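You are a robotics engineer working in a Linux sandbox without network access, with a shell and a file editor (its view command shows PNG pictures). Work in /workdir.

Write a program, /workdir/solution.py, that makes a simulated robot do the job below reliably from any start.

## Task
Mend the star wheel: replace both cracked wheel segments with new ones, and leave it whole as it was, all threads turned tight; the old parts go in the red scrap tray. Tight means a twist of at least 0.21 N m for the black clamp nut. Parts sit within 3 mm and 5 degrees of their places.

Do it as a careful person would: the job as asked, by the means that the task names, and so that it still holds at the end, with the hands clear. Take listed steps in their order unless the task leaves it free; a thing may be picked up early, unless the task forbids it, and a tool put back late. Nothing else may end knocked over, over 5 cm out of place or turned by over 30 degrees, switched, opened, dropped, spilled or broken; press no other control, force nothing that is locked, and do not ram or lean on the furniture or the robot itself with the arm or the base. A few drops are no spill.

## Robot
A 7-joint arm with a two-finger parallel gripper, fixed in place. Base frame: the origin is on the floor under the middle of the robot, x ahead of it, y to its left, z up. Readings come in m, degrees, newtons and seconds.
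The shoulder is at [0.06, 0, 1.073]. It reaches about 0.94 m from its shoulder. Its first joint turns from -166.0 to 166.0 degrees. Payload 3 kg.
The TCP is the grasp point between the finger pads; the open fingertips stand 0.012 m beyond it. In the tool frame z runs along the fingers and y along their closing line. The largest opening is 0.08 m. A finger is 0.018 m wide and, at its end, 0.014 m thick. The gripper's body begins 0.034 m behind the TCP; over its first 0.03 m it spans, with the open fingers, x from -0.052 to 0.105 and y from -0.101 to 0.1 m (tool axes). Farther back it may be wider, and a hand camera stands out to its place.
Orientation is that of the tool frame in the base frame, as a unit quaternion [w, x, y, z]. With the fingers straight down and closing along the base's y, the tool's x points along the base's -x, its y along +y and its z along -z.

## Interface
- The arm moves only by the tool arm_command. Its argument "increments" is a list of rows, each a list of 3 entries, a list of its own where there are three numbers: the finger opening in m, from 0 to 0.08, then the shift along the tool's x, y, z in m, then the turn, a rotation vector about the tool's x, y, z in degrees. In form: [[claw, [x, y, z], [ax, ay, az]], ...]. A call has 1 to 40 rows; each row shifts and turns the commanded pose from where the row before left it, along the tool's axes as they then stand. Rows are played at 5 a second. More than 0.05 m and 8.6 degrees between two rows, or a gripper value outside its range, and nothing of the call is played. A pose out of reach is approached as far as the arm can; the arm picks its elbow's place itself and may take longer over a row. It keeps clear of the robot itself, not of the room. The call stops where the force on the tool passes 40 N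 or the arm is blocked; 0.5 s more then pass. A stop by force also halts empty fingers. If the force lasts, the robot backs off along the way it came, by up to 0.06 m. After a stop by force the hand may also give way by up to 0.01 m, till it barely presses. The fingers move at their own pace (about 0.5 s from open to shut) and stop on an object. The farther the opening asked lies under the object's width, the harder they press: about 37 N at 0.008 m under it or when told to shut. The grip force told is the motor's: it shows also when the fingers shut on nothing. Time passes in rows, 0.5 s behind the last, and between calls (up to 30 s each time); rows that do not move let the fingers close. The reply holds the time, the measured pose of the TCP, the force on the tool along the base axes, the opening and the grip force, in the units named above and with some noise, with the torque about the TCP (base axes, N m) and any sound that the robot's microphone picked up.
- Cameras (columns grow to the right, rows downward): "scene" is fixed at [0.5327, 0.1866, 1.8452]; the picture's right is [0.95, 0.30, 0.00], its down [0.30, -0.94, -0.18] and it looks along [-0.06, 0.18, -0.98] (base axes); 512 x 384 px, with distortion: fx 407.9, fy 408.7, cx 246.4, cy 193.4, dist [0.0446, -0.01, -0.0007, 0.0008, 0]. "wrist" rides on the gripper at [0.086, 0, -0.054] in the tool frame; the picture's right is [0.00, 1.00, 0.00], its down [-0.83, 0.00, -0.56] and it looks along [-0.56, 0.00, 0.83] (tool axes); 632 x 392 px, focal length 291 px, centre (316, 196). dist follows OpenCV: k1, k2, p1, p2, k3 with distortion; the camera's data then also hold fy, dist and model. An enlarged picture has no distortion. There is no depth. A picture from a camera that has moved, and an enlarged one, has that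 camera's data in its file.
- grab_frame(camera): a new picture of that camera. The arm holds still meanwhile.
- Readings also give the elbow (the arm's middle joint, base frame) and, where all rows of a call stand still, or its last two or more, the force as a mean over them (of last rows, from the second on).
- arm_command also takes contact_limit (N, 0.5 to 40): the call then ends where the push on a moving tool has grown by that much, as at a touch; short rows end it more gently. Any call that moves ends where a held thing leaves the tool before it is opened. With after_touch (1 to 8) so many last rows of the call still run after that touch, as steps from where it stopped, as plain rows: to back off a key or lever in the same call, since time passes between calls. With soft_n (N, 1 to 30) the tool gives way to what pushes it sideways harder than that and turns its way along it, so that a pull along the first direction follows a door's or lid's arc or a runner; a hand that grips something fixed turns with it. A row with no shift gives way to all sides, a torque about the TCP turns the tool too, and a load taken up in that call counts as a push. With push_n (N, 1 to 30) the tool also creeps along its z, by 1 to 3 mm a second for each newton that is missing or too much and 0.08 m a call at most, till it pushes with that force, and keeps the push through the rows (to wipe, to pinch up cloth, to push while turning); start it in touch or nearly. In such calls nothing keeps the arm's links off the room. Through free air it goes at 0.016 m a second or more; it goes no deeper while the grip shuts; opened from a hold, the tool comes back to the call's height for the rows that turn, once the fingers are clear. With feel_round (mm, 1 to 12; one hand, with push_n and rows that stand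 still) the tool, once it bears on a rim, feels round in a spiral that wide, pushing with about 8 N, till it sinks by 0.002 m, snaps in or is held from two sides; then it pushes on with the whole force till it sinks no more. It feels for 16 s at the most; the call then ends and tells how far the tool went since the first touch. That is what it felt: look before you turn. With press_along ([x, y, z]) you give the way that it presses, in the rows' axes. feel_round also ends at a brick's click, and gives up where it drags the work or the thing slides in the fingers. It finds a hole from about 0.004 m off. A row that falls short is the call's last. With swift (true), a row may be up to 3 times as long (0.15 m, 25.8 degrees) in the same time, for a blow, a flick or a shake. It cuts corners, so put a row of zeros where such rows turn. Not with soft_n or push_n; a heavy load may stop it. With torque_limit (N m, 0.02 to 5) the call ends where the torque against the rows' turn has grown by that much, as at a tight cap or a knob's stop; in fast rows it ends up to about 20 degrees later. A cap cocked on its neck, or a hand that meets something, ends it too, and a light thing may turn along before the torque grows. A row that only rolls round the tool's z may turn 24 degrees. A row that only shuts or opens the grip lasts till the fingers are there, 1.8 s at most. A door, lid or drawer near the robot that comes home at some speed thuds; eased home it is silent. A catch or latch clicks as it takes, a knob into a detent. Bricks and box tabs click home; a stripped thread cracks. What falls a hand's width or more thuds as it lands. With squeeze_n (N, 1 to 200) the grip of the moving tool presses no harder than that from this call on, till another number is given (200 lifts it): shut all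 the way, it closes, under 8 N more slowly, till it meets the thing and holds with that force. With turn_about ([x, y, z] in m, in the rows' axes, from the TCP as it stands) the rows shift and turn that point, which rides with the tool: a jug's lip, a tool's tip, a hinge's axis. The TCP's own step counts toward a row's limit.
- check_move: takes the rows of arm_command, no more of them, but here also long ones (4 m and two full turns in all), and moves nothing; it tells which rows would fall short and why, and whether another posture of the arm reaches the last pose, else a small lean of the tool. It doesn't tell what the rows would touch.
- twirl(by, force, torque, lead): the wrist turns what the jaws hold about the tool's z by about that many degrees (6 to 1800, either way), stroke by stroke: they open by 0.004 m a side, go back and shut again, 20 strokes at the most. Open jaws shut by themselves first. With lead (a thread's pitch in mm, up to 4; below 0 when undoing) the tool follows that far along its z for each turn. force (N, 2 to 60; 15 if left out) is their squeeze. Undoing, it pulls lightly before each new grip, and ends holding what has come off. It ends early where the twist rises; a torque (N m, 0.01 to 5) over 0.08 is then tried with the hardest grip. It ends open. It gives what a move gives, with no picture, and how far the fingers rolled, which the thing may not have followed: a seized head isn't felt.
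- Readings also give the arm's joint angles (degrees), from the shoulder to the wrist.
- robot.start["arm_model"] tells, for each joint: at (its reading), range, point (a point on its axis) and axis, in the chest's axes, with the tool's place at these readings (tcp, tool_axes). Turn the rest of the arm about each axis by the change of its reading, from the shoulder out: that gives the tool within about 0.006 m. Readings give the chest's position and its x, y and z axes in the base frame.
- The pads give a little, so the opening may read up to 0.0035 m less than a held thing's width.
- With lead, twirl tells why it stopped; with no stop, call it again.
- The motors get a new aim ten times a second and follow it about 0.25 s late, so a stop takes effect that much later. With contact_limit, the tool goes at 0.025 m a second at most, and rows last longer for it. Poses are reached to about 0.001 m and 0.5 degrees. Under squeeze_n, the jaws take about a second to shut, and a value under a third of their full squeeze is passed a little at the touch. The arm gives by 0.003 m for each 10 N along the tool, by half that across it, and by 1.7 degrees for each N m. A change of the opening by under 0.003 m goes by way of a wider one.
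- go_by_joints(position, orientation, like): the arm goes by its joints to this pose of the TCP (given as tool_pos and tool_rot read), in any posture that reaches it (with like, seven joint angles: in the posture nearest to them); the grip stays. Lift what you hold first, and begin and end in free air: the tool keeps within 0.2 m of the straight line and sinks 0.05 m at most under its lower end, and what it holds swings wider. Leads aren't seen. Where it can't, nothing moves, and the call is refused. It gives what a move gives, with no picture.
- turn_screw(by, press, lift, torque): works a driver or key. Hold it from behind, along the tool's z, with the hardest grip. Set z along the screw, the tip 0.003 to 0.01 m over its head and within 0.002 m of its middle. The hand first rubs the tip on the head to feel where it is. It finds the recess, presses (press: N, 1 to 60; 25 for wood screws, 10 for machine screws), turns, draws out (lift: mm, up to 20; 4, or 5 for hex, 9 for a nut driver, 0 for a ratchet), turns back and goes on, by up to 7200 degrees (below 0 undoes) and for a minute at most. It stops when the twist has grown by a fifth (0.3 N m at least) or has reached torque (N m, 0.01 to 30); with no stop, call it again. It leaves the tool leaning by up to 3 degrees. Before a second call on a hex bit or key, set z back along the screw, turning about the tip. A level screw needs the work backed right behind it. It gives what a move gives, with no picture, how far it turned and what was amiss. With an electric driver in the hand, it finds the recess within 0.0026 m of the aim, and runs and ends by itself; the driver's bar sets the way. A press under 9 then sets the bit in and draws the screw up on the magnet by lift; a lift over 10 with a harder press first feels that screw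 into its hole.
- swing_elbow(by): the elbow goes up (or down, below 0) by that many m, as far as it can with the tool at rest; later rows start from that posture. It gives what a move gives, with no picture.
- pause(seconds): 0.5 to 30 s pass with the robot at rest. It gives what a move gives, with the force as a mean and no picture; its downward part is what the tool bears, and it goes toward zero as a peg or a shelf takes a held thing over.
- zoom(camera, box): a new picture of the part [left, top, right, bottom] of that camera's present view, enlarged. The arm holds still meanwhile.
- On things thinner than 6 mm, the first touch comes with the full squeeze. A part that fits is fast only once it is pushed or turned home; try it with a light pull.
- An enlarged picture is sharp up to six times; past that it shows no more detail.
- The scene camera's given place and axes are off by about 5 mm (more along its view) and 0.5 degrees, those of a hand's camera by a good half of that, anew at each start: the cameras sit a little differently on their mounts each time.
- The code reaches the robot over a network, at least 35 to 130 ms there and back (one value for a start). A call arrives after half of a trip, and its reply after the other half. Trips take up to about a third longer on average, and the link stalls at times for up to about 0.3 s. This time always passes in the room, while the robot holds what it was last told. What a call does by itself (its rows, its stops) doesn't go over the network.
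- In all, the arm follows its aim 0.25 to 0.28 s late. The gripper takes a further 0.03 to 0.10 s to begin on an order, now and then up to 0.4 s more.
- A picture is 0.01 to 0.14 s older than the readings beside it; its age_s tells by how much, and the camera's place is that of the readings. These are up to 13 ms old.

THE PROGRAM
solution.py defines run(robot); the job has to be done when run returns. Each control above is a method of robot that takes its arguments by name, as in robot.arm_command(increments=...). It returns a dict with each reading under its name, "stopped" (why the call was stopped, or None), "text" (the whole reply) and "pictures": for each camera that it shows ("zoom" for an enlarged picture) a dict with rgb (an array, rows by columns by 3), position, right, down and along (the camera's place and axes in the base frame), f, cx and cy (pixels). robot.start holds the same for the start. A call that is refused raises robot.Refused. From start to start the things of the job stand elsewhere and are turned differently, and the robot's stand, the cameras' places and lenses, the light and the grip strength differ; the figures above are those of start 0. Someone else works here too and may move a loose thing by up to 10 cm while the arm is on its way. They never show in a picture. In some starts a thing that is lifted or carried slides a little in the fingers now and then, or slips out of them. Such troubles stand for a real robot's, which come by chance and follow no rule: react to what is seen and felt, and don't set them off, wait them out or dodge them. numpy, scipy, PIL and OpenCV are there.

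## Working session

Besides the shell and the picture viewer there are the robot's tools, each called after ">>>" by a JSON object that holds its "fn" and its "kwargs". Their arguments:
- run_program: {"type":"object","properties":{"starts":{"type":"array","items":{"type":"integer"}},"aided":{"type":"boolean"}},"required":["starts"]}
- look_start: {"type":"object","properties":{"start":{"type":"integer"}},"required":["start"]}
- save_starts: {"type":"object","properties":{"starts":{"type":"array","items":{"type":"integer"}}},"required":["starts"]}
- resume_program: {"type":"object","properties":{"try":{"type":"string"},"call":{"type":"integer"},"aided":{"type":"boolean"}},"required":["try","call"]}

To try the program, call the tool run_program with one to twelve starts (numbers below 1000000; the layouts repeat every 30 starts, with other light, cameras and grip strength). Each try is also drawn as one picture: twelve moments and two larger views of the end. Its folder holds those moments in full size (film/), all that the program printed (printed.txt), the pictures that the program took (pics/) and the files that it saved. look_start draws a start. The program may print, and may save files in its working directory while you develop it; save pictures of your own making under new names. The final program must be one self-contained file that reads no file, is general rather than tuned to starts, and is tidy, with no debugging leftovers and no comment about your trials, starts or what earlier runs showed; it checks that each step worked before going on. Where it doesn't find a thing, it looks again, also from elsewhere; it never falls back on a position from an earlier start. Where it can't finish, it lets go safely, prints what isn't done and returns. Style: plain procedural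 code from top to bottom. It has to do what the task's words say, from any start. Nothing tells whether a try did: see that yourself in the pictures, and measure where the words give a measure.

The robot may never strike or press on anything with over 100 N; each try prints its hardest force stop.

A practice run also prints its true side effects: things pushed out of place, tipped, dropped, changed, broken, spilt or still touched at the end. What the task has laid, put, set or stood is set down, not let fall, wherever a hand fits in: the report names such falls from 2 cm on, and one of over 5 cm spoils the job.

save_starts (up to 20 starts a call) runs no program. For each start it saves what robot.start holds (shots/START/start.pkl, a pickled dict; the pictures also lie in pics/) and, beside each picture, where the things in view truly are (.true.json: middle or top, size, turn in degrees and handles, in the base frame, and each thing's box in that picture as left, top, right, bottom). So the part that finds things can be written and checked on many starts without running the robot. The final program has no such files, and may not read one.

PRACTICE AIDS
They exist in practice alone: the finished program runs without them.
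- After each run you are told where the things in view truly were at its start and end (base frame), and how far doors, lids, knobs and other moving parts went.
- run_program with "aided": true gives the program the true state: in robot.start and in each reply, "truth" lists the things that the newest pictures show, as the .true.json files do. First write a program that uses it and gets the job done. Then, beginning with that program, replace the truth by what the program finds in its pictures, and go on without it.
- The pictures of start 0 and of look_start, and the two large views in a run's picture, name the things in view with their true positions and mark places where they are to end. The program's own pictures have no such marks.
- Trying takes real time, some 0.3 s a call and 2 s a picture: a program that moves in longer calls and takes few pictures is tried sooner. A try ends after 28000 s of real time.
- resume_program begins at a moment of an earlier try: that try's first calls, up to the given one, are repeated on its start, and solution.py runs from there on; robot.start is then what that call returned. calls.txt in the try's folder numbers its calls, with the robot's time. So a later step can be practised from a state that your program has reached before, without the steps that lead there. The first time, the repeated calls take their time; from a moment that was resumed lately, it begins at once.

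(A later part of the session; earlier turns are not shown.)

```bash
cd /workdir; cat src/c_vision.py
```

```text
# ---------------------------------------------------------------- seeing

def camera_pose(picture):
    pose = shift(*picture["position"])
    axes = np.column_stack([picture["right"], picture["down"], picture["along"]])
    pose[:3, :3] = Rotation.from_matrix(axes).as_matrix()
    return pose


def make_view(picture, on_hand):
    return SimpleNamespace(
        rgb=np.asarray(picture["rgb"], np.float32),
        focal=np.array([picture["f"], picture.get("fy", picture["f"])]),
        centre=np.array([picture["cx"], picture["cy"]]) - 0.5,
        dist=picture.get("dist", [0] * 5), fixed=camera_pose(picture),
        hand=tool() if on_hand else None, opening=arm.reading["width"])


def look(camera="wrist"):
    return make_view(arm.robot.grab_frame(camera=camera)["pictures"][camera], camera == "wrist")


def eye(view):
    return view.fixed if view.hand is None else view.hand @ arm.mount


def pixels(view, points):
    """Where points given in the camera's frame fall in its picture."""
    k1, k2, p1, p2, k3 = view.dist
    x, y = np.moveaxis(points[..., :2] / np.maximum(points[..., 2:], 0.002), -1, 0)
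    r2 = np.minimum(x * x + y * y, 2.0)
    gain = 1 + r2 * (k1 + r2 * (k2 + r2 * k3))
    return view.centre + view.focal * np.stack([x * gain + 2 * p1 * x * y + p2 * (r2 + 2 * x * x),
                                                y * gain + 2 * p2 * x * y + p1 * (r2 + 2 * y * y)], -1)


def project(view, points):
    return pixels(view, apply(inv(eye(view)), points))


def sample(image, spots, outside=0.0):
    return map_coordinates(image, [spots[..., 1], spots[..., 0]], order=1, cval=outside)


def hull_mask(view, bodies):
    """0 for the pixels in or right beside the hulls of these sets of points, else 1."""
    free = np.ones(view.rgb.shape[:2], np.float32)
    for body in bodies:
        local = apply(inv(eye(view)), body)
        local = local[local[:, 2] > 0.01]
        if len(local) > 2:
            cv2.fillConvexPoly(free, cv2.convexHull(pixels(view, local).round().astype(np.int32)), 0)
    return cv2.erode(free, np.ones((7, 7)))


def uncovered(view, things, level=0.0):
    """1 for the pixels covered neither by the fingers nor by what of these things tops the level."""
    bodies = [apply(thing.pose, solid.points) for thing in things for solid in SOLIDS[thing.kind]]
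    bodies = [body for body in bodies if body[:, 2].max() > level + 0.002]
    if view.hand is not None:
        bodies += [apply(view.hand, finger) for finger in fingers(view.opening)]
    return hull_mask(view, bodies)


def is_blue(rgb):
    return rgb[..., 2] - rgb[..., 0] > 0.33 * (rgb[..., 2] + rgb[..., 0] + 10)


def is_red(rgb):
    return rgb[..., 0] - rgb[..., 1] > 0.15 * (rgb[..., 0] + rgb[..., 1] + 10)


def is_black(rgb):
    return rgb.max(-1) < 0.55 * np.percentile(rgb.max(-1), 70)


def is_dark_spot(rgb):
    return rgb[..., 0] < 0.8 * cv2.medianBlur(rgb[..., 0].astype(np.uint8), 31)


# For each kind: the face that its colour fills, that colour, and the turns worth trying.
PATTERNS = {
    "segment": (segment_face, is_blue, range(0, 360, 6)),
    "plate": (hole_face, is_dark_spot, range(0, 120, 4)),
    "nut": (disc(0.016), is_black, [0]),
    "tray": (tray_face, is_red, range(0, 90, 5)),
}


def votes(views, colour, points, things=()):
    """From 1 where the views show this colour at the points to -1 where they don't; 0 if hidden."""
    total = seen = 0
    for view in views:
        spots, free = project(view, points), uncovered(view, things)
        total = total + sample(np.where(colour(view.rgb), free, -free), spots)
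        seen = seen + sample(free, spots)
    return total / np.maximum(seen, 1)


def grid(half_x, half_y, cell):
    xs, ys = (cell * np.arange(-round(half / cell), round(half / cell) + 1) for half in (half_x, half_y))
    return np.stack(np.meshgrid(xs, ys, [0.0], indexing="ij"), -1)[:, :, 0]


def match(chart, inside, around):
    """How well a pattern fits at each cell: coloured inside and not coloured around."""
    means = [cv2.filter2D(chart.astype(np.float32), -1, (mask / mask.sum()).astype(np.float32),
                          borderType=cv2.BORDER_CONSTANT) for mask in (inside, around)]
    return np.minimum(means[0], -means[1])


def candidates(kind, views, level, things):
    """Rough poses of the things of a kind that lie flat at this height, the likeliest first."""
    face, colour, yaws = PATTERNS[kind]
    cell, reach, margin = (0.005, 0.2, 0.02) if kind == "tray" else (0.0025, 0.12, 0.011)
    floor = at_height(world.wheel, level)
    cells = grid(0.45, 0.7, cell) + [0.1, 0, 0]
    body = OUTLINES[kind]
    height = body.high if kind == "plate" else (body.low + body.high) / 2
    chart = votes(views, colour, apply(raised(floor, height), cells), things)
    patch = grid(reach, reach, cell)
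    scores = []
    for yaw in yaws:
        depth = face(apply(MIDDLES[kind] @ turn("z", -yaw), patch)[..., :2])
        scores.append(match(chart, depth < -0.001, abs(depth - margin) < 0.006))
    best, turns = np.max(scores, 0), np.argmax(scores, 0)
    poses = []
    while best.max() > 0.2 and len(poses) < 8:
        peak = np.unravel_index(best.argmax(), best.shape)
        poses.append(floor @ shift(*cells[peak]) @ turn("z", yaws[turns[peak]]) @ inv(MIDDLES[kind]))
        best[norm(cells - cells[peak], axis=-1) < 0.025] = 0
    return poses


def contrast(kind, rgb):
    """A grey picture in which this kind of thing is bright, and the least step that counts."""
    if kind == "nut":
        image, least = -np.log(rgb.max(-1) + 15), 0.1
    elif kind == "plate":
        image, least = rgb[..., 0], 5
    elif kind == "tray":
        image, least = rgb[..., 0] - rgb[..., 1], 15
    else:
        image, least = rgb[..., 2] - rgb[..., 0], 15
    return cv2.GaussianBlur(image, (0, 0), 0.8), least


def find_edges(kind, view, to_camera, free, span):
    """Look across the thing's expected outline, span pixels each way, for its real edge.

    Gives the outline's points, their edge pixels, the edges' normals, and how many were in sight.
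    """
    body, camera = OUTLINES[kind], inv(to_camera)[:3, 3]
    facing = ((camera[:2] - body.outline) * body.normals).sum(1) > 0
    bore = norm(body.outline, axis=1) < 0.008
    points = np.c_[body.outline, np.where(facing & ~bore & (kind != "plate"), body.low, body.high)]
    normals = np.c_[body.normals, np.zeros(len(points))]
    spots = pixels(view, apply(to_camera, points))
    tangent = pixels(view, apply(to_camera, points + 0.0005 * np.cross([0, 0, 1], normals))) - spots
    across = tangent[:, ::-1] * [1, -1] / np.maximum(norm(tangent, axis=1, keepdims=True), 1e-9)
    beside = points + 0.0015 * normals
    across *= np.sign(((pixels(view, apply(to_camera, beside)) - spots) * across).sum(1))[:, None]

    sight = (camera - beside) / norm(camera - beside, axis=1, keepdims=True)
    rays = beside + np.arange(0.002, 0.08, 0.003)[:, None, None] * sight
    in_sight = sample(free, spots) > 0.9
    for solid in SOLIDS["plate"][1:] if kind == "plate" else [body]:
        in_sight &= bore | (solid_distance(solid, rays).min(0) > 0)

    image, least = contrast(kind, view.rgb)
    offsets = np.arange(-span - 1.5, span + 1.6, 0.5)
    probes = spots[:, None] + offsets[:, None] * across[:, None]
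    profile = sample(image, probes, np.nan)
    steps = np.nan_to_num(profile[:, :-4] - profile[:, 4:]) * (sample(free, probes[:, 2:-2]) > 0.9)
    either_way = norm(body.outline, axis=1) > 0.06 if kind == "plate" else bore
    steps[either_way] = abs(steps[either_way])
    peak = steps.argmax(1)
    found = in_sight & (steps.max(1) > least) & (peak > 0) & (peak < steps.shape[1] - 1)
    before, top, after = (steps[found, peak[found] + k] for k in (-1, 0, 1))
    offset = offsets[peak[found] + 2] + 0.25 * (before - after) / np.minimum(before - 2 * top + after, -1e-6)
    return points[found], spots[found] + offset[:, None] * across[found], across[found], in_sight.sum()


def fit_outline(kind, views, to_camera, leeway, spans, things=(), level=0.0):
    """Fit the numbers that to_camera(numbers, view) takes, so that the outline meets its edges.

    Gives the numbers, the share of the outline in sight that met an edge, and that many points.
    """
    leeway = np.array(leeway)
    numbers = np.zeros(len(leeway))
    masks = [uncovered(view, things, level) for view in views]
    for span in spans:
        edges = [find_edges(kind, view, to_camera(numbers, view), free, span)
                 for view, free in zip(views, masks)]

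        def misses(trial):
            return np.concatenate([((pixels(view, apply(to_camera(trial, view), points)) - spots) * across).sum(1)
                                   for view, (points, spots, across, _) in zip(views, edges)])

        numbers = least_squares(lambda trial: np.r_[misses(trial), 0.3 * trial / leeway], numbers,
                                loss="cauchy", f_scale=max(0.4, span / 6), x_scale=leeway).x
    depth = np.mean([(to_camera(numbers, view) @ MIDDLES.get(kind, shift()))[2, 3] for view in views])
    met = (abs(misses(numbers)) < (2.5 if kind == "tray" else 1 + 0.0004 * views[0].focal[0] / max(depth, 0.1))).sum()
    return numbers, met / max(1, sum(edge[3] for edge in edges)), met


def is_sure(kind, share, count, least=0.2):
    """Whether most of the outline in sight, and at least so much of the whole, met an edge."""
    return share > 0.55 and count > least * len(OUTLINES[kind].outline)


def refine(kind, views, pose, things):
    """The exact pose of a thing that lies flat near this pose, and its support: 0 if not there."""
    pivot = MIDDLES[kind]

    def moved(numbers):
        return pose @ pivot @ twist([*numbers[:2], 0, 0, 0, numbers[2]]) @ inv(pivot)

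    numbers, share, count = fit_outline(kind, views, lambda numbers, view: inv(eye(view)) @ moved(numbers),
                                        [0.01, 0.01, 0.1], (10, 6, 3, 2), things, middle(kind, pose)[2])
    dbg("refine", kind, round(share, 2), count, numbers)
    return moved(numbers), share * count * is_sure(kind, share, count)


def detect(kind, views, things):
    """The poses of the things of a kind on the bench, other than these things."""
    fits = [refine(kind, views, pose @ turn("z", spin), things) for spin in ((0, 90) if kind == "tray" else (0,))
            for pose in candidates(kind, views, bench_height(), things)]
    poses = []
    for pose, support in sorted(fits, key=lambda fit: -fit[1]):
        apart = 0.025 if kind == "nut" else 0.055
        if support and all(norm(middle(kind, pose) - middle(kind, other)) > apart for other in poses):
            poses.append(pose)
    return poses


def own_colour(kind, rgb):
    if kind == "plate":
        return ~(is_blue(rgb) | is_red(rgb) | is_black(rgb))
    return PATTERNS[kind][1](rgb)


def silhouette_marks(kind, views, poses, width):
    """For each pose, up to 1: whether its silhouette has the part's colour inside and an edge all round."""
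    body = OUTLINES[kind]
    chosen = np.flatnonzero((norm(body.outline, axis=1) > 0.06) | (kind != "plate"))
    chosen = chosen[norm(body.outline[chosen], axis=1) > 0.008]
    chosen = np.tile(chosen[np.linspace(0, len(chosen), 40, endpoint=False).astype(int)], 2)
    on_top = np.arange(80) >= 40
    rims = np.c_[body.outline[chosen], np.where(on_top, body.high, body.low)]
    sides, caps = np.c_[body.normals[chosen], 0 * on_top], np.outer(np.where(on_top, 1, -1), [0, 0, 1])
    total = 0
    for view in views:
        to_camera = inv(eye(view)) @ poses
        sight = inv(to_camera)[:, None, :3, 3] - rims
        on_edge = ((sight * sides).sum(-1) > 0) != ((sight * caps).sum(-1) > 0)
        inner, outer = (pixels(view, apply(to_camera, rims + way * (sides + caps))[on_edge]) for way in (-width, width))
        image, least = contrast(kind, view.rgb)
        free = uncovered(view, [])
        own = sample(np.where(own_colour(kind, view.rgb), free, -free), inner)
        step = np.minimum(abs(sample(image, inner) - sample(image, outer)) / (3 * least), 1)
        marks = np.zeros(on_edge.shape)
        marks[on_edge] = np.where(own > 0, own * step * sample(free, outer), own)
        total = total + marks.sum(1) / np.maximum(on_edge.sum(1), 1)
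    return total / len(views)


def is_vacant(part, poses):
    """For each pose, whether the part could be there: not within a thing, nor in the place of its like."""
    body, things = OUTLINES[part.kind], others(part)
    core = (body.outline - 0.004 * body.normals)[::len(body.outline) // 12]
    core = apply(poses, np.c_[core, np.full(len(core), (body.low + body.high) / 2)])
    shared = distance(core, [thing for thing in things if thing.kind == part.kind]) < 0
    return (shared.mean(1) < 0.2) & (distance(core.mean(1), things) > 0)


def search_pose(part, views, spot):
    """The pose near a spot, at any tilt, on the bench or on the wheel, that the views bear out best."""
    kind, things, random = part.kind, others(part), np.random.default_rng(0)
    pivot = raised(MIDDLES[kind], (OUTLINES[kind].low + OUTLINES[kind].high) / 2)
    size, tilt = (0.014, 1.0) if kind == "nut" else (0.07, 0.2)

    def marks(poses, width):
        return np.where(is_vacant(part, poses), silhouette_marks(kind, views, poses, min(width, size / 3)), -1)

    last = laid_flat(kind, part.pose, 0)
    guesses = [shift(*spot[:2] - middle(kind, last)[:2]) @ last] * 3 + candidates(kind, views, bench_height(), things)[:2]
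    centres = random.choice([at_height(guess, 0) @ pivot for guess in guesses], 40000)
    poses = centres @ twist(random.standard_t(2, (40000, 6)) * [0.025, 0.025, 0, tilt, tilt, 0.4]) @ inv(pivot)
    rests = random.choice([BENCH, 0.008], len(poses)) + random.uniform(0, 0.02, len(poses)) + world.wheel[2, 3]
    poses[:, 2, 3] += rests - apply(poses, OUTLINES[kind].points[::8])[..., 2].min(1)
    poses = poses[np.argsort(-marks(poses, 0.008))]
    for width, count in zip(np.geomspace(0.008, 0.001, 16), np.geomspace(200, 5, 16).astype(int)):
        steps = random.normal(size=(count, 60, 6)) * random.uniform(0, width, (count, 60, 1))
        steps[..., 3:] /= size
        steps[:, 0] = 0
        trials = (poses[:count, None] @ pivot @ twist(steps.reshape(-1, 6)).reshape(count, 60, 4, 4) @ inv(pivot))
        scores = marks(trials.reshape(-1, 4, 4), width).reshape(count, 60)
        poses = trials[np.arange(count), scores.argmax(1)][np.argsort(-scores.max(1))]
    if kind == "nut":
        centre = max((poses[0] @ pivot @ turn("x", flip) for flip in (0, 180)),
                     key=lambda centre: shows_boss(views, centre @ inv(pivot)))
        return (shift(*centre[:3, 3]) if centre[2, 2] > 0.87 else centre) @ inv(pivot)
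    return poses[0]


def shows_boss(views, pose):
    """Up to 1 where the grey boss of a nut at this pose is seen, down to -1 where it is missed."""
    facing = [view for view in views if (inv(pose) @ eye(view))[2, 3] < 0]
    return -votes(facing, is_black, ring_points(pose, [0.0075], range(0, 360, 20), 0)).mean() if facing else 0


def check_in_hand(part):
    """Look how the held part sits between the fingers now, and note it where that can be made out."""
    view = look()
    alike = [thing for thing in others(part) if thing.kind == part.kind]
    leeway = [0.004, 0.0005, 0.004] + ([0.002, 0.03, 0.002] if part.kind == "nut" else [0.02, 0.1, 0.05])
    for spans in ((6, 3, 2), (24, 16, 10, 6, 3, 2)):
        numbers, share, count = fit_outline(
            part.kind, [view], lambda numbers, _: inv(arm.mount) @ twist(numbers) @ part.in_hand,
            leeway, spans, alike)
        dbg("in hand", part.kind, round(share, 2), count, numbers[:3] * 1000, np.degrees(numbers[3:]))
        if is_sure(part.kind, share, count, 0.13 if part.kind == "segment" else 0.2):
            part.in_hand = twist(numbers) @ part.in_hand
            return
```

```bash
cd /workdir; cat src/d_survey.py
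```

```text
# ---------------------------------------------------------------- finding the work

def spot_wheel(views):
    """The rough place of the blue ring with its grey middle, or None."""
    cells = grid(0.65, 0.95, 0.006) + [0.4, 0, 0]
    radius = norm(grid(0.17, 0.17, 0.006), axis=-1)
    ring, around = abs(radius - 0.093) < 0.012, (radius < 0.072) | (abs(radius - 0.146) < 0.012)
    best, place = 0.3, None
    for height in np.arange(0.6, 1.0, 0.01):
        scores = [match(votes([view], is_blue, cells + [0, 0, height]), ring, around) for view in views]
        score = np.maximum(scores, 0).sum(0)
        if score.max() > best:
            best, place = score.max(), cells[np.unravel_index(score.argmax(), score.shape)] + [0, 0, height]
    return None if place is None else shift(*place - [0, 0, SEGMENT_THICKNESS])


def ring_points(wheel, radii, angles, height):
    radii, angles = np.meshgrid(radii, np.radians(angles))
    return apply(wheel, np.stack([radii * np.cos(angles), radii * np.sin(angles), 0 * radii + height], -1))


def approach_wheel():
    """Bring the hand over the wheel, looking from other places if it is hidden."""
    start = arm.aim
    for swing in (0, 30, -30, 60, -60):
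        if swing:
            move(shift(*SHOULDER) @ turn("z", swing) @ shift(*-SHOULDER) @ start)
        wheel = spot_wheel([look("scene"), look()])
        if wheel is None:
            continue
        move(shift(*wheel[:2, 3], start[2, 3]) @ turn("z", azimuth(wheel)) @ shift(-0.1) @ DOWN)
        views = [look("scene"), look()]
        wheel = spot_wheel(views)
        if wheel is None:
            continue
        angles = np.arange(360)
        teeth = votes(views[1:], is_blue, ring_points(wheel, [0.12], angles, SEGMENT_THICKNESS))[:, 0]
        wheel = wheel @ turn("z", np.degrees(np.angle(-teeth @ np.exp(12j * np.radians(angles)))) / 12)

        def moved(numbers):
            return wheel @ twist([*numbers[:3], 0, 0, numbers[3]])

        numbers, share, count = fit_outline(
            "wheel", views[1:], lambda numbers, view: inv(eye(view)) @ moved(numbers),
            [0.01, 0.01, 0.02, 0.1], (12, 8, 5, 3))
        if is_sure("wheel", share, count):
            return moved(numbers)
    raise RuntimeError("the wheel was not found")


def measure_wheel():
    """Look at the wheel from all sides; that fixes both it and the hand camera's mount."""
    wheel = approach_wheel()
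    over = shift(*wheel[:3, 3]) @ turn("z", azimuth(wheel))
    views = []
    for yaw, roll, height in ((-85, 0, 0.15), (0, 25, 0.15), (0, -25, 0.15), (0, 0, 0.24),
                              (90, 0, 0.15), (175, 0, 0.15)):
        goal = over @ turn("z", yaw) @ turn("x", roll) @ shift(-0.02, 0, height) @ DOWN
        if play([(0.08, pose) for pose in line(arm.aim, goal) + [goal] * 2]):
            views.append(look())

    def to_camera(numbers, view):
        return inv(eye(view) @ twist(numbers[4:])) @ wheel @ twist([*numbers[:3], 0, 0, numbers[3]])

    numbers, share, _ = fit_outline("wheel", views, to_camera,
                                    [0.01] * 3 + [0.05] + [0.004] * 3 + [0.006] * 3, (16, 10, 6, 3, 2))
    if len(views) < 4 or share < 0.6:
        raise RuntimeError("the wheel could not be measured")
    arm.mount = arm.mount @ twist(numbers[4:])
    wheel = wheel @ twist([*numbers[:3], 0, 0, numbers[3]])

    def seam_darkness(yaw):
        points = ring_points(wheel, np.arange(0.085, 0.125, 0.002), yaw + 45 + np.array(SLOT_ANGLES), SEGMENT_THICKNESS)
        return sum(np.nanmean(sample(cv2.morphologyEx(view.rgb[..., 2], cv2.MORPH_BLACKHAT, np.ones((7, 7))),
                                     project(view, points), np.nan)) for view in views)

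    def nut_darkness(yaw):
        return votes(views, is_black, ring_points(wheel, [0.036, 0.052], yaw + np.array(STUD_ANGLES), 0.04)).mean()

    seams = max((0, 30, 60), key=seam_darkness)
    world.wheel = wheel @ turn("z", max(seams + np.array(SLOT_ANGLES), key=nut_darkness))
    return views


def slot_pose(angle):
    return world.wheel @ turn("z", angle)


def plate_seat():
    return raised(world.wheel, SEGMENT_THICKNESS)


def nut_seat(angle):
    return world.wheel @ turn("z", angle) @ shift(STUD_CIRCLE, 0, SEGMENT_THICKNESS + PLATE_THICKNESS)


def is_cracked(views, pose):
    """Whether the segment at this pose bears the red dot of a cracked one."""
    points = ring_points(pose, np.arange(0.085, 0.128, 0.002), np.arange(-40, 41), SEGMENT_THICKNESS)
    return (votes(views, is_red, points[segment_face(apply(inv(pose), points)[..., :2]) < -0.002]) > 0.3).sum() > 12


def find_leaflet(views):
    """The pose of the lower edge of the pale sheet that leans back behind the wheel."""
    slope = np.array([LEAFLET_DEPTH, 0, LEAFLET_HEIGHT]) / np.hypot(LEAFLET_DEPTH, LEAFLET_HEIGHT)
    foot = [(y, 0.0, 0, 1) for y in np.linspace(-0.2, 0.2, 21)]
    sides = [(side * LEAFLET_WIDTH / 2, up, -side, 0) for side in (-1, 1) for up in np.linspace(0.02, 0.2, 7)]
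    y, up, inward_y, inward_up = np.array(foot + sides).T
    border = np.outer(y, [0, 1, 0]) + np.outer(up, slope)
    inward = np.outer(inward_y, [0, 1, 0]) + np.outer(inward_up, slope)
    warmths = [cv2.dilate(cv2.GaussianBlur((view.rgb[..., 0] + 10) / (view.rgb[..., 2] + 10), (0, 0), 1.5), None)
               for view in views]
    masks = [uncovered(view, [thing for thing in world.things if thing.kind != "leaflet"]) for view in views]

    def scores(poses, width):
        total = 0
        for view, warmth, free in zip(views, warmths, masks):
            inner, outer = (project(view, np.array([apply(pose, border + side * width * inward) for pose in poses]))
                            for side in (1, -1))
            step = np.clip(sample(warmth, inner) - sample(warmth, outer), -0.08, 0.08)
            total = total + (step * sample(free, inner) * sample(free, outer)).mean(1)
        return total

    pose = world.wheel @ shift(0.25, 0, BENCH)
    for spread, yaws, width in ((grid(0.18, 0.3, 0.012), range(-24, 25, 4), 0.012),
                                (grid(0.02, 0.02, 0.004), range(-5, 6), 0.005)):
        turns = [turn("z", yaw) for yaw in yaws]
        poses = [pose @ shift(*offset) @ swing for offset in spread.reshape(-1, 3) for swing in turns]
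        marks = scores(poses, width)
        pose = poses[marks.argmax()]
    dbg("leaflet", marks.max())
    return pose if marks.max() > 0.03 else None


# Places over the bench to look from: away from the robot, to the left, and the camera's heading.
VIEWPOINTS = [(-0.13, 0.3, 0), (-0.13, 0, 0), (-0.13, -0.3, 0), (0.08, 0, 90), (0.1, 0.25, -90),
              (0, 0.3, 90), (0.08, 0, -90), (0.05, 0.3, 180), (0.05, 0, 180), (0, -0.3, -90),
              (0.05, -0.3, 180), (-0.13, 0.5, 0), (-0.1, -0.2, 90), (-0.1, 0.2, -90)]


def viewpoints():
    hands = [world.wheel @ shift(x, y, BENCH + 0.33) @ turn("z", yaw) @ DOWN for x, y, yaw in VIEWPOINTS]
    return [hand for hand in hands if in_reach(hand)]


def look_from(hand):
    travel(hand)
    return look()


def survey_bench():
    """Find the leaflet, the tray and the two new segments."""
    views, leaflet, spares = [], None, []
    for hand in viewpoints():
        views.append(look_from(hand))
        if len(views) < 3:
            continue
        if leaflet is None:
            leaflet = find_leaflet(views)
            if leaflet is not None:
                add_thing("leaflet", leaflet)
        if world.tray is None:
            for pose in detect("tray", views, world.things)[:1]:
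                world.tray = add_thing("tray", pose)
        spares = [pose for pose in detect("segment", views, world.things) if not is_cracked(views, pose)]
        if leaflet is not None and world.tray and len(spares) >= 2:
            break
    if not world.tray or len(spares) < 2:
        raise RuntimeError("the tray and two new segments were not all found")
    return [add_thing("segment", pose, name="new segment") for pose in spares[:2]]


def look_round(spot):
    """Views of a spot from as many sides as the hand can get to."""
    over = shift(*spot[:2], bench_height()) @ turn("z", azimuth(shift(*spot)))
    hands = [over @ turn("z", yaw) @ shift(-0.03, 0, 0.22) @ DOWN for yaw in (-85, -20, 45, 110, 175)]
    if yaw_and_lean(arm.aim)[0] > azimuth(over) + 45:
        hands.reverse()
    return [look_from(hand) for hand in hands if route(arm.aim, hand)]


def locate(thing, spot):
    """Look all round a spot for the thing, flat on the bench or askew, and note how it lies."""
    kind, views = thing.kind, look_round(spot)
    if len(views) < 2:
        return False
    flat = [pose for pose in detect(kind, views, others(thing)) if norm((middle(kind, pose) - spot)[:2]) < 0.16]
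    if kind == "tray":
        thing.pose = (flat + [thing.pose])[0]
        return bool(flat)
    poses = np.array(flat + [search_pose(thing, views, spot)])
    marks = silhouette_marks(kind, views, poses, 0.0015) * is_vacant(thing, poses)
    dbg("locate", thing.name, len(views), marks, middle(kind, poses[-1]), poses[-1][:3, 2])
    marks[:-1] += 0.1
    marks[-1] *= marks[-1] > 0.5
    if marks.max() < 0.4:
        return False
    best = marks.argmax()
    thing.pose = raised(poses[best], max(0, bench_height() - lowest(kind, poses[best])))
    thing.place = "bench" if best < len(flat) else "askew"
    upside_down = thing.pose @ shift(z=NUT_HEIGHT) @ turn("x", 180)
    if kind == "nut" and thing.place == "bench" and shows_boss(views, upside_down) > 0:
        thing.pose, thing.place = upside_down, "askew"
    return True


def likely_spots(thing):
    """Where the thing last was; then where its shape, and at last its colour, shows on the bench."""
    last, views = middle(thing.kind, thing.pose), []
    yield last
    for hand in sorted(viewpoints(), key=lambda hand: norm((hand @ shift(-0.05))[:2, 3] - last[:2])):
        views.append(look_from(hand))
        for pose in detect(thing.kind, views[-3:], others(thing))[:1]:
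            yield middle(thing.kind, pose)
    for pose in candidates(thing.kind, views, bench_height(), others(thing))[:4]:
        yield middle(thing.kind, pose)


def find_again(thing):
    print(f"Looking for the {thing.name}.")
    if not any(locate(thing, spot) for spot in likely_spots(thing)):
        raise RuntimeError(f"the {thing.name} was not found again")


def shows_at(part, views, pose):
    """Whether the views show the part at this pose on the wheel."""
    cover = [thing for thing in others(part) if thing.place in ("wheel", "askew") and part.kind == "segment"]
    found, support = refine(part.kind, views, pose, cover)
    return bool(support) and is_in_place(part.kind, found, pose)


def is_in_place(kind, found, pose):
    off, turned = gap(found @ MIDDLES[kind], pose @ MIDDLES[kind])
    return off < 0.0028 and (turned < 2 or kind != "segment")


def loose_segments():
    """The segments that should lie on their pins but don't show there."""
    views = look_round(world.wheel[:3, 3])
    return [thing for thing in world.things
            if thing.kind == "segment" and thing.place == "wheel" and not shows_at(thing, views, thing.pose)]


def confirm(thing):
    """Look from here whether the thing lies where it should, and note its exact pose."""
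    pose, support = refine(thing.kind, [look()], thing.pose, others(thing))
    if support:
        thing.pose = pose
    return bool(support)
```

```bash
cd /workdir; cat src/e_handling.py
```

```text
# ---------------------------------------------------------------- picking up and setting down

HOVER = 0.075


def list_grasps(holds, spins, plain_spins):
    """Hand poses in a part's frame, the best first; only plain ones are fit for assembly."""
    grasps = []
    for tilt in (0, 10, -10, 20, -20, 30, 40):
        height = 0.003 + 0.012 * np.cos(np.radians(tilt)) + 0.009 * abs(np.sin(np.radians(tilt)))
        for pose, width, slack, rank in holds:
            for spin in spins:
                grasps.append(SimpleNamespace(
                    pose=pose @ turn("z", spin) @ shift(z=height) @ DOWN @ turn("y", tilt), width=width,
                    leeway=0.006, opening=width + slack + 0.0001 * abs(tilt), rank=rank + abs(tilt) / 5,
                    plain=rank < 2 and not tilt and spin in plain_spins))
    return sorted(grasps, key=lambda grasp: grasp.rank)


ACROSS = shift(0.0816) @ turn("z", 90)
GRASPS = {
    "segment": list_grasps(
        [(turn("z", angle) @ ACROSS, 0.050, 0.008, abs(angle) / 30) for angle in (0, 30, -30)]
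        + [(turn("z", angle) @ shift(0.120), 0.0315, 0.010, 4) for angle in (15, -15)]
        + [(turn("z", side * 45) @ shift(0.120, -side * 0.008), 0.0155, 0.012, 5) for side in (1, -1)],
        (0, 180), (0, 180)),
    "plate": list_grasps([(shift(z=0.030), 0.018, 0.020, 0)], range(0, 360, 30), STUD_ANGLES),
    "nut": list_grasps([(shift(z=0.003), 0.029, 0.014, 0)], range(0, 360, 30), range(360)),
}


def leaning_grasps(nut):
    """Grasps on a nut however it lies, first those that close across its axis and point along it."""
    axis = nut.pose[:3, 2]
    spot = shift(*(nut.pose @ shift(z=0.0125))[:3, 3] + [0, 0, 0.007])
    spot = at_height(spot, max(spot[2, 3], lowest("nut", nut.pose) + 0.018))
    headings = np.degrees(np.arctan2(axis[1], axis[0])) + np.arange(0, 360, 15)
    hands = [raised(spot, rise) @ turn("z", heading) @ DOWN @ turn("y", lean)
             for rise in (0, 0.004 * max(axis[2], 0)) for heading in headings for lean in range(-25, 46, 5)]
    hands.sort(key=lambda hand: (round(2.5 * abs(hand[:3, 1] @ axis)), round(hand[:3, 2] @ axis, 2)))
    return [SimpleNamespace(pose=inv(nut.pose) @ hand, width=0.027, leeway=0.01, opening=0.043, plain=False)
            for hand in hands]


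def tooth_grasps(segment):
    """Grasps with level fingers on a lower tooth of a segment that leans steeply."""
    teeth = [segment.pose @ turn("z", angle) @ shift(0.120, 0, 0.008) for angle in (15, -15)]
    hands = [shift(*tooth[:2, 3], max(tooth[2, 3], bench_height() + 0.017))
             @ turn("z", np.degrees(np.arctan2(-tooth[0, 1], tooth[1, 1]))) @ shift(away) @ DOWN @ turn("y", lean)
             for away in (0.007, 0.010, 0.013) for lean in (35, 45) for tooth in teeth]
    return [SimpleNamespace(pose=inv(segment.pose) @ hand, width=0.030, leeway=0.008, opening=0.042, plain=False)
            for hand in hands if distance(apply(hand, np.vstack(fingers(0.042))), [segment]).min() > 0.001]


def backed(hand, by):
    return hand @ shift(z=-by)


def can_reach(part, pose, grasp):
    """Whether the open hand can come down to this grasp with the part at this pose."""
    hand = pose @ grasp.pose
    hands = [backed(hand, by) for by in (0, 0.02, 0.045, HOVER)] + [raised(backed(hand, HOVER), 0.05)]
    return (all(map(in_reach, hands))
            and hand_room(hands, grasp.opening, others(part), [make_thing(part.kind, pose)]) > 0)


def way_out(part, grasp):
    """The least sideways shift after which the part can be lifted straight up, or None."""
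    things = others(part)
    hand = raised(part.pose @ grasp.pose, 0.004)

    def load_room(hands):
        return distance(load_points(part.kind, inv(grasp.pose), hands), things).min()

    def is_clear(hands, room):
        return all(map(in_reach, hands)) and load_room(hands) > room and hand_room(hands, grasp.width, things) > 0

    over = [thing for thing in things
            if thing.place == "askew" and middle(thing.kind, thing.pose)[2] > middle(part.kind, part.pose)[2]]
    if distance(load_points(part.kind, inv(grasp.pose), [raised(hand, by) for by in (0.004, 0.01)]), over).min() < -0.002:
        return None
    room = min(0.003, load_room([hand]) - 0.001)
    on_top = middle(part.kind, part.pose)[2] > world.wheel[2, 3] - 0.01
    if on_top or is_clear([raised(hand, by) for by in np.arange(0, 0.13, 0.015)], room):
        return shift()
    headings = range(0, 360, 15)
    for length in np.arange(0.01, 0.16, 0.01):
        steps = {heading: shift(*(turn("z", heading) @ shift(length))[:3, 3]) for heading in headings}
        headings = [heading for heading in headings if is_clear([steps[heading] @ hand], room)]
        for heading in headings:
            if is_clear([raised(steps[heading] @ hand, by) for by in np.arange(0.05, 0.13, 0.015)], 0.007):
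                return steps[heading]
    return None


def choose_grasp(part, wanted, shunned):
    """A wanted grasp if one is free, else any that gets the part out; with its way out. Or None."""
    grasps = sorted(wanted, key=lambda grasp: (grasp.rank, wrist_turn(part.pose @ grasp.pose))) + GRASPS[part.kind]
    if part.kind == "nut":
        grasps = (grasps if part.pose[2, 2] > 0.9 else []) + leaning_grasps(part)
    elif part.kind == "segment" and 0 < part.pose[2, 2] < 0.9:
        grasps = grasps + tooth_grasps(part)
    for grasp in grasps:
        if all(gap(grasp.pose, bad.pose)[1] > 15 for bad in shunned) and can_reach(part, part.pose, grasp):
            aside = way_out(part, grasp)
            if aside is not None:
                return grasp, aside
    return None


def make_way(part, wanted):
    """Set aside the loose part that keeps the hand from this one."""
    spot, everything = middle(part.kind, part.pose), world.things
    movable = [thing for thing in others(part) if thing.kind in GRASPS
               and (thing.place in ("bench", "askew") or thing.place == "wheel" and thing.kind == part.kind == "segment")]
    for blocker in sorted(movable, key=lambda thing: norm(middle(thing.kind, thing.pose) - spot))[:4]:
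        world.things = others(blocker)
        is_in_the_way = choose_grasp(part, wanted, []) is not None
        world.things = everything
        if is_in_the_way:
            print(f"The {blocker.name} is in the way of the {part.name}.")
            return bring(blocker, lambda thing: park(thing, away_from=spot))
    raise RuntimeError(f"the hand can't get at the {part.name}")


def take_hold(part, grasp):
    """Note the part as held. One taken up askew has to be set down and gripped anew."""
    if part.place == "askew":
        squaring = np.degrees(np.arctan2(grasp.pose[2, 1], -grasp.pose[2, 2])) * (part.kind == "segment")
        grasp = SimpleNamespace(**{**vars(grasp), "pose": grasp.pose @ turn("x", squaring), "plain": False})
    part.grasp, part.in_hand, arm.held = grasp, inv(grasp.pose), part


def let_go(part, pose, place):
    part.pose, part.place, arm.held = pose, place, None
    grip(part.grasp.opening)
    move(backed(arm.aim, 0.025), step=0.008)
    move(backed(arm.aim, HOVER - 0.025))


def lift(hand, aside):
    """Lift the part that was gripped at this pose, by way of a sideways shift. False if it catches."""
    if move(raised(hand, 0.004), step=0.002, contact_limit=15) and norm(aside[:3, 3]):
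        move(aside @ arm.aim, step=0.005, contact_limit=8)
    if is_holding() and not move(raised(arm.aim, 0.035), step=0.005, contact_limit=15) and is_holding():
        move(at_height(arm.aim, hand[2, 3]), step=0.005)
        return False
    return True


def pick_up(part, wanted):
    """Take the part in hand, by a wanted grasp where there is room for one."""
    shunned, is_known = [], False
    for _ in range(12):
        if stud_under(part) is not None:
            return unscrew(part, stud_under(part))
        choice = choose_grasp(part, wanted, shunned)
        if choice is None:
            if not shunned:
                make_way(part, wanted)
            shunned = []
            continue
        grasp, aside = choice
        dbg("grasp", part.name, part.place, grasp.pose[:3, 3], grasp.pose[:3, 2], aside[:2, 3], part.pose[:3, 3])
        grip(grasp.opening)
        planned = part.pose
        travel(backed(planned @ grasp.pose, HOVER))
        if not (part.place == "askew" or confirm(part) or is_known):
            find_again(part)
            is_known = norm(middle(part.kind, part.pose) - middle(part.kind, planned)) < 0.003
            continue
        is_known = False
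        if gap(planned @ grasp.pose, part.pose @ grasp.pose)[0] > 0.004:
            continue
        hand = part.pose @ grasp.pose
        move(backed(hand, 0.03))
        settle(backed(hand, 0.03))
        if move(hand, step=0.005, contact_limit=5):
            grip(0.0)
            take_hold(part, grasp)
            if is_holding() and lift(hand, aside):
                return
            arm.held = None
            grip(grasp.opening)
        elif part.place != "wheel":
            shunned.append(grasp)
        move(backed(arm.aim, HOVER), step=0.02)
        if part.place == "askew":
            find_again(part)
    raise RuntimeError(f"the {part.name} could not be gripped")


def carry_over(part, pose, height):
    """Carry the held part to this height over a pose and look how it sits. False if it is lost."""
    if travel(raised(pose @ inv(part.in_hand), height)):
        check_in_hand(part)
    return is_holding()


def set_down(part, pose, place):
    """Lower the held part until it rests at this pose, and let go."""
    hand = pose @ inv(part.in_hand)
    steps = line(arm.aim, raised(hand, 0.04)) + line(raised(hand, 0.04), raised(hand, 0.008), 0.005)
    steps += line(raised(hand, 0.008), raised(hand, -0.008), 0.002)
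    touched = not play([(0.0, step) for step in steps], contact_limit=4)
    if touched and is_holding() and tool()[2, 3] - hand[2, 3] < 0.008:
        let_go(part, pose, place)
        return True
    move(raised(hand, 0.07), step=0.02)
    return False


def parking_poses(part):
    """Free places on the bench, the best first: roomy, well off wheel, leaflet and edge, yet near."""
    size = {"nut": 0.015, "plate": 0.08, "segment": 0.05}[part.kind]
    cells = grid(0.21, 0.54, 0.015).reshape(-1, 3) + [0, 0, BENCH]
    points = apply(world.wheel, cells)
    away = norm(cells[:, :2], axis=1)
    room = np.min([distance(points + [0, 0, 0.01], others(part)), away - 0.135,
                   tray_face(apply(inv(world.tray.pose), points)[:, :2])], axis=0) - size
    to_edge = cells[:, 0] - BENCH_EDGE - size
    to_leaflet = distance(points, [thing for thing in world.things if thing.kind == "leaflet"]) - size
    merit = (np.minimum(room, 0.03 + size / 2) + 0.4 * np.minimum(to_edge, 0.09)
             + 0.8 * np.minimum(away, 0.255) + 0.3 * np.minimum(to_leaflet, 0.12)
             - 0.1 * away - 0.3 * np.maximum(norm(points[:, :2] - SHOULDER[:2], axis=1), 0.7))
    if part.kind == "nut":
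        merit -= 0.04 * (cells[:, 1] > 0)
    for index in np.argsort(-merit):
        if room[index] > 0.015 and to_edge[index] > 0.02:
            poses = [world.wheel @ shift(*cells[index]) @ turn("z", yaw) @ inv(MIDDLES[part.kind])
                     for yaw in range(0, 360, 30)]
            yield from sorted(poses, key=lambda pose: wrist_turn(pose @ part.grasp.pose))


def release_pose(part, pose):
    """The pose on the bench as near to this one as the hand can lean; the part topples the rest of the way."""
    hand = pose @ part.grasp.pose
    heading, lean = np.degrees(np.arctan2([-hand[0, 1], hand[2, 0]], [hand[1, 1], -hand[2, 2]]))
    hand = shift(*hand[:3, 3]) @ turn("z", heading) @ DOWN @ turn("y", np.clip(lean, -25, 45))
    pose = hand @ inv(part.grasp.pose)
    return raised(pose, bench_height() - min(lowest(part.kind, pose), apply(hand, FINGER)[:, 2].min() - 0.002))


def is_parking_place(part, pose, wanted):
    return (can_reach(part, release_pose(part, pose), part.grasp)
            and any(can_reach(part, pose, grasp) for grasp in wanted)
            and distance(body_points(part.kind, pose), others(part)).min() > 0.015)


def park(part, wanted=None, away_from=None):
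    """Set the held part on the bench, where one of the wanted grasps can take it up again."""
    wanted = wanted or [grasp for grasp in GRASPS[part.kind] if grasp.plain]
    refused = []
    for pose in parking_poses(part):
        spot = middle(part.kind, pose)
        if any(norm(spot - bad) < 0.06 for bad in refused) or away_from is not None and norm(spot - away_from) < 0.25:
            continue
        if not is_parking_place(part, pose, wanted):
            continue
        if not carry_over(part, release_pose(part, pose), 0.07):
            return False
        if set_down(part, release_pose(part, pose), "bench"):
            part.pose = pose
            if not (part.grasp.plain and confirm(part)):
                find_again(part)
            return True
        refused.append(spot)
        if len(refused) > 3 or not is_holding():
            return False
    raise RuntimeError(f"there is no free place for the {part.name}")


def recover(part):
    """Go and find a part that has left the fingers, and any segment that it has knocked off."""
    print(f"The {part.name} slipped out.")
    arm.held = None
    part.pose, part.place = laid_flat(part.kind, part.pose, bench_height()), "askew"
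    move(backed(arm.aim, 0.06), step=0.02)
    grip(0.08)
    found = locate(part, middle(part.kind, part.pose))
    if not found:
        world.things = others(part)
    for segment in [] if part.kind == "nut" else loose_segments():
        if locate(segment, middle("segment", segment.pose)) and not found:
            bring(segment, park)
    if not found:
        world.things.append(part)
        find_again(part)


def bring(part, deliver, wanted=None, prepare=None):
    """Pick a part up and deliver it. Take a new grip or find it again as often as needed.

    Whenever the part lies on the bench, prepare() gets its place ready first.
    """
    wanted = wanted or [grasp for grasp in GRASPS[part.kind] if grasp.plain]
    for _ in range(12):
        if prepare and not arm.held and part.place == "bench":
            prepare()
        if not arm.held:
            pick_up(part, wanted)
        if is_holding() and any(part.grasp is grasp for grasp in wanted) and deliver(part):
            return
        if is_holding():
            park(part, wanted)
        if arm.held and not is_holding():
            recover(part)
    raise RuntimeError(f"the {part.name} could not be brought to its place")
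```

```bash
cd /workdir; cat src/f_job.py
```

```text
# ---------------------------------------------------------------- the nuts

NUT_OPENING = 0.04
THREAD_LENGTH = 0.0075


def nut_hand(angle):
    """The hand on a seated nut, midway in a stroke, with the knob beside the fingers."""
    return min((nut_seat(angle) @ turn("z", spin) @ GRASPS["nut"][0].pose for spin in (0, 180)), key=wrist_turn)


def roll_from(hand, pose):
    step = inv(hand) @ pose
    return np.degrees(np.arctan2(step[1, 0], step[0, 0]))


def grip_anew(hand):
    """Open the fingers, swing them round the nut to this pose and shut them."""
    for _ in range(3):
        here = hand @ turn("z", roll_from(hand, arm.aim))
        swing = [here] + line(here, hand, swing=24) + [hand]
        if play([(arm.claw, here)] + [(NUT_OPENING, pose) for pose in swing] + [(0.0, hand)]):
            return
    raise RuntimeError("the fingers met something beside a nut")


def reach_nut(hand):
    """Bring the open fingers down round a nut on its stud."""
    grip(NUT_OPENING)
    if not (travel(raised(hand, 0.06)) and move(raised(hand, 0.025)) and settle(raised(hand, 0.025))
            and move(hand, step=0.005, contact_limit=6)):
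        raise RuntimeError("the fingers did not get round a nut")


def leave_nut():
    grip(NUT_OPENING)
    move(raised(arm.aim, 0.06), step=0.02)


def is_on_nut():
    return abs(arm.reading["width"] - GRASPS["nut"][0].width) < GRASPS["nut"][0].leeway


def is_held_down(height):
    """Whether a light pull from this height has left the hand where it was."""
    return tool()[2, 3] - height < 0.0025 or arm.reading["contact_force"][2] < -3.5


def stud_under(part):
    """The angle of the stud that this part is on, if it is a nut; else None."""
    for angle in STUD_ANGLES:
        x, y, z = apply(inv(nut_seat(angle)) @ part.pose, np.array([0, 0, NUT_HEIGHT / 2]))
        if part.kind == "nut" and np.hypot(x, y) < 0.005 and 0 < z < 0.022:
            return angle
    return None


def unscrew(nut, angle):
    """Undo a nut stroke by stroke until a light pull lifts it off its stud."""
    rise = np.clip(nut.pose[2, 3] - nut_seat(angle)[2, 3], 0, THREAD_LENGTH)
    reach_nut(raised(nut_hand(angle), rise) @ turn("z", STROKE))
    stops = 0
    for _ in range(50):
        start = raised(nut_hand(angle), rise) @ turn("z", STROKE)
        rise = min(rise + THREAD_PITCH * 2 * STROKE / 360, THREAD_LENGTH + 0.0005)
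        end = raised(nut_hand(angle), rise) @ turn("z", -STROKE)
        grip_anew(start)
        if not is_on_nut():
            leave_nut()
            return find_again(nut)
        if not play([(0.0, pose) for pose in line(start, raised(end, 0.004), swing=24)]):
            stops += 1
            if stops == 3:
                break
        elif not is_held_down(end[2, 3]):
            take_hold(nut, GRASPS["nut"][0])
            if move(raised(arm.aim, 0.045), step=0.005, contact_limit=8) or not is_holding():
                return
            arm.held = None
    raise RuntimeError("a nut did not come off")


def start_thread(nut, angle):
    """Set the held nut on its stud and turn it until the thread withstands a light pull."""
    pose = raised(nut_hand(angle) @ turn("z", -STROKE) @ inv(nut.grasp.pose), THREAD_LENGTH)
    for x, y in ((0, 0), (0, 0), (0.001, 0), (-0.001, 0)):
        if not carry_over(nut, pose, 0.05):
            return False
        slid, tipped = gap(nut.in_hand, inv(nut.grasp.pose))
        if slid > 0.005 or tipped > 4:
            return False
        aim = shift(*pose[:3, :3] @ nut.grasp.pose[:3, :3] @ [x, y, 0]) @ pose
        hand = aim @ inv(nut.in_hand)
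        move(raised(hand, 0.008), step=0.01)
        settle(raised(hand, 0.008))
        if not move(raised(hand, -0.005), step=0.001, contact_limit=4) and is_holding():
            aim = raised(aim, tool()[2, 3] - hand[2, 3] - 0.0015)
            dbg("touch", tool()[2, 3] - hand[2, 3])
            play([(0.0, aim @ turn("z", -roll) @ inv(nut.in_hand)) for roll in range(0, 2 * STROKE + 1, 8)])
            pressed, height = arm.aim, tool()[2, 3]
            move(at_height(pressed, height + 0.004))
            if is_holding() and is_held_down(height):
                move(at_height(pressed, height))
                nut.pose, nut.place, arm.held = nut_seat(angle), "wheel", None
                grip(NUT_OPENING)
                return True
        move(raised(arm.aim, 0.055), step=0.01)
    return False


def turn_on(hand, by, swing, torque):
    """Take a new grip and turn the nut on. Gives the angle turned and whether the torque was met."""
    start = hand @ turn("z", -by / 2)
    grip_anew(start)
    play([(0.0, pose) for pose in line(start, hand @ turn("z", by / 2), swing=swing)], torque_limit=torque)
    if not is_on_nut():
        raise RuntimeError("a nut is no longer on its stud")
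    return roll_from(start, tool()), "torque" in (arm.reading["stopped"] or "")


def run_down(angle):
    """Turn a started nut on until it has gone the length of its thread and bears on the plate."""
    gone = THREAD_PITCH * 2 * STROKE / 360
    for _ in range(40):
        roll, met = turn_on(raised(nut_hand(angle), max(0, THREAD_LENGTH - gone)), 2 * STROKE, 12, SNUG)
        gone += THREAD_PITCH * roll / 360
        if met and gone > 0.8 * THREAD_LENGTH:
            dbg("turned", gone * 360 / THREAD_PITCH)
            return leave_nut()
    raise RuntimeError("a nut did not go down on the plate")


def tighten(angle):
    """Turn a seated nut slowly up to the torque, and once more with a fresh grip."""
    reach_nut(nut_hand(angle) @ turn("z", -30))
    times_met = 0
    for _ in range(8):
        times_met += turn_on(nut_hand(angle), 60, 2.5, TIGHT)[1]
        if times_met == 2:
            break
    leave_nut()
    if not times_met:
        raise RuntimeError("a nut did not get tight")


# ---------------------------------------------------------------- segments and plate

def slot_grasps(segment, angle):
    """The grasps that fit at this place on the wheel: in the middle if the studs allow it."""
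    for group in (GRASPS["segment"][:2], GRASPS["segment"][2:6]):
        fitting = [grasp for grasp in group if can_reach(segment, slot_pose(angle), grasp)]
        if fitting:
            return fitting
    raise RuntimeError("the hand can't get at a segment's place")


def tray_poses(segment, grasp):
    """The free halves of the tray where this grasp can lay the segment; failing that, on top."""
    for level in (TRAY_FLOOR, TRAY_FLOOR + SEGMENT_THICKNESS):
        halves = [world.tray.pose @ turn("z", side) @ shift(-0.035, 0, level) for side in (90, -90)]
        free = [pose for pose in halves
                if distance(body_points("segment", raised(pose, 0.008)), others(segment)).min() > 0.001]
        if free:
            return sorted((pose for pose in free if can_reach(segment, pose, grasp)),
                          key=lambda pose: gap(segment.pose, pose)[1])
    return []


def shows_tray(view):
    """Whether the picture is red where the tray should be, and nowhere else."""
    expected = hull_mask(view, [apply(world.tray.pose, OUTLINES["tray"].points)]) == 0
    wrong = ((is_red(view.rgb) != expected) * uncovered(view, others(world.tray))).mean()
    dbg("tray", wrong)
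    return wrong < 0.04


def put_in_tray(segment):
    for pose in tray_poses(segment, segment.grasp):
        if not (is_holding() and carry_over(segment, pose, 0.08)):
            break
        if not shows_tray(look()):
            if park(segment):
                find_again(world.tray)
            break
        if set_down(segment, pose, "tray"):
            return True
    return False


def scrap(segment):
    bring(segment, put_in_tray, [grasp for grasp in GRASPS["segment"] if grasp.rank < 6 and tray_poses(segment, grasp)])


def put_in_place(part, pose, nudges):
    """Lower the held part over its pins or studs; where it catches, lift it and aim anew."""
    for nudge in nudges:
        if not (is_holding() and carry_over(part, pose, 0.05 + world.wheel[2, 3] - pose[2, 3])):
            return False
        hand = pose @ nudge @ inv(part.in_hand)
        if move(raised(hand, 0.021), step=0.005, contact_limit=8) and settle(raised(hand, 0.021)):
            move(raised(hand, -0.005), step=0.002, contact_limit=8)
        dbg("seat", part.name, (inv(pose) @ tool() @ part.in_hand)[:3, 3] * 1000)
        if is_holding() and tool()[2, 3] - hand[2, 3] < 0.003:
            let_go(part, pose, "wheel")
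            return confirm(part) and is_in_place(part.kind, part.pose, pose)
        move(raised(hand, 0.05), step=0.01)
    return False


def fit_segment(segment, angle):
    nudges = [shift(x, y) for x, y in ((0.0007, 0), (0.0014, 0), (0.0012, 0.001), (0.0012, -0.001), (0.0022, 0))]
    bring(segment, lambda part: put_in_place(part, slot_pose(angle), nudges), slot_grasps(segment, angle))


def fill_slots(segments):
    """Fit each segment that is off its pins, until all four are seen in their places."""
    for _ in range(4):
        for angle, segment in segments.items():
            if segment.place != "wheel":
                fit_segment(segment, angle)
        if all(segment.place == "wheel" for segment in segments.values()):
            loose = loose_segments()
            if not loose:
                return
            find_again(loose[0])
    raise RuntimeError("the segments do not all lie on their pins")


def put_plate_on(plate):
    pose = min((plate_seat() @ turn("z", angle) for angle in STUD_ANGLES),
               key=lambda pose: wrist_turn(pose @ plate.grasp.pose))
    nudges = [shift(x, y) for x, y in ((0, 0), (0, 0), (0.001, 0), (-0.001, 0), (0, 0.001), (0, -0.001))]
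    return put_in_place(plate, pose, nudges + [turn("z", 1), turn("z", -1)])


# ---------------------------------------------------------------- the job

def inspect(old):
    """Look the finished wheel and the tray over."""
    views = look_round(world.wheel[:3, 3])
    for part in world.things:
        if part.place == "wheel" and not shows_at(part, views, part.pose):
            raise RuntimeError(f"the {part.name} does not show in its place")
    if any(is_cracked(views, slot_pose(angle)) for angle in SLOT_ANGLES):
        raise RuntimeError("a cracked segment is still on the wheel")
    view = look_from(min(viewpoints(), key=lambda hand: norm((hand @ shift(-0.1))[:2, 3] - world.tray.pose[:2, 3])))
    for segment in old:
        if votes([view], is_blue, ring_points(segment.pose, [0.08], np.arange(-35, 36, 5), SEGMENT_THICKNESS)).mean() < 0:
            raise RuntimeError("a cracked segment does not show in the tray")


def mend(steps_left):
    views = measure_wheel()
    add_thing("stand", world.wheel, "fixed")
    segments = {angle: add_thing("segment", slot_pose(angle), "wheel") for angle in SLOT_ANGLES}
    plate = add_thing("plate", plate_seat(), "wheel")
    nuts = {angle: add_thing("nut", nut_seat(angle), "wheel") for angle in STUD_ANGLES}
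    slots = [angle for angle in SLOT_ANGLES if is_cracked(views, slot_pose(angle))]
    if len(slots) != 2:
        raise RuntimeError(f"{len(slots)} segments look cracked instead of two")
    spares = survey_bench()
    steps_left.pop(0)

    for part in [*nuts.values(), plate]:
        bring(part, park)
    steps_left.pop(0)

    old = [segments[angle] for angle in slots]
    for segment in old:
        segment.name = "cracked segment"
        scrap(segment)
    steps_left.pop(0)

    spares.sort(key=lambda spare: norm(middle("segment", spare.pose) - world.wheel[:3, 3]))
    slots.sort(key=lambda angle: -norm(middle("segment", slot_pose(angle)) - middle("segment", spares[1].pose)))
    sound = {angle: segment for angle, segment in segments.items() if angle not in slots}
    segments = dict(zip(slots, spares)) | sound
    bring(plate, put_plate_on, prepare=lambda: fill_slots(segments))
    steps_left.pop(0)

    for angle, nut in nuts.items():
        bring(nut, lambda part: start_thread(part, angle))
        run_down(angle)
    for angle in 2 * STUD_ANGLES:
        tighten(angle)
    steps_left.pop(0)

    inspect(old)
    steps_left.pop(0)


def stand_down():
    """Set down whatever is in the hand, open it and lift it clear."""
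    try:
        if is_holding():
            move(raised(arm.aim, 0.04), step=0.01, contact_limit=10)
            park(arm.held)
    except (RuntimeError, arm.robot.Refused):
        move(at_height(arm.aim, bench_height()), step=0.004, contact_limit=4)
    grip(min(0.08, arm.reading["width"] + 0.01))
    move(raised(arm.aim, 0.08), step=0.01, contact_limit=10)


def run(robot):
    arm.robot, arm.reading, arm.claw, arm.held = robot, robot.start, 0.08, None
    arm.aim = tool()
    arm.mount = inv(arm.aim) @ camera_pose(robot.start["pictures"]["wrist"])
    world.wheel, world.tray, world.things = None, None, []
    steps_left = ["find the parts", "take off the nuts and the plate", "put the cracked segments in the tray",
                  "fit the new segments and the plate", "put the nuts back and tighten them", "check the result"]
    try:
        mend(steps_left)
        print("The wheel is mended, its nuts are tight and the cracked segments lie in the tray.")
    except (RuntimeError, robot.Refused) as trouble:
        print(f"Stopped because {trouble}. Not done: {'; '.join(steps_left)}.")
        stand_down()
```

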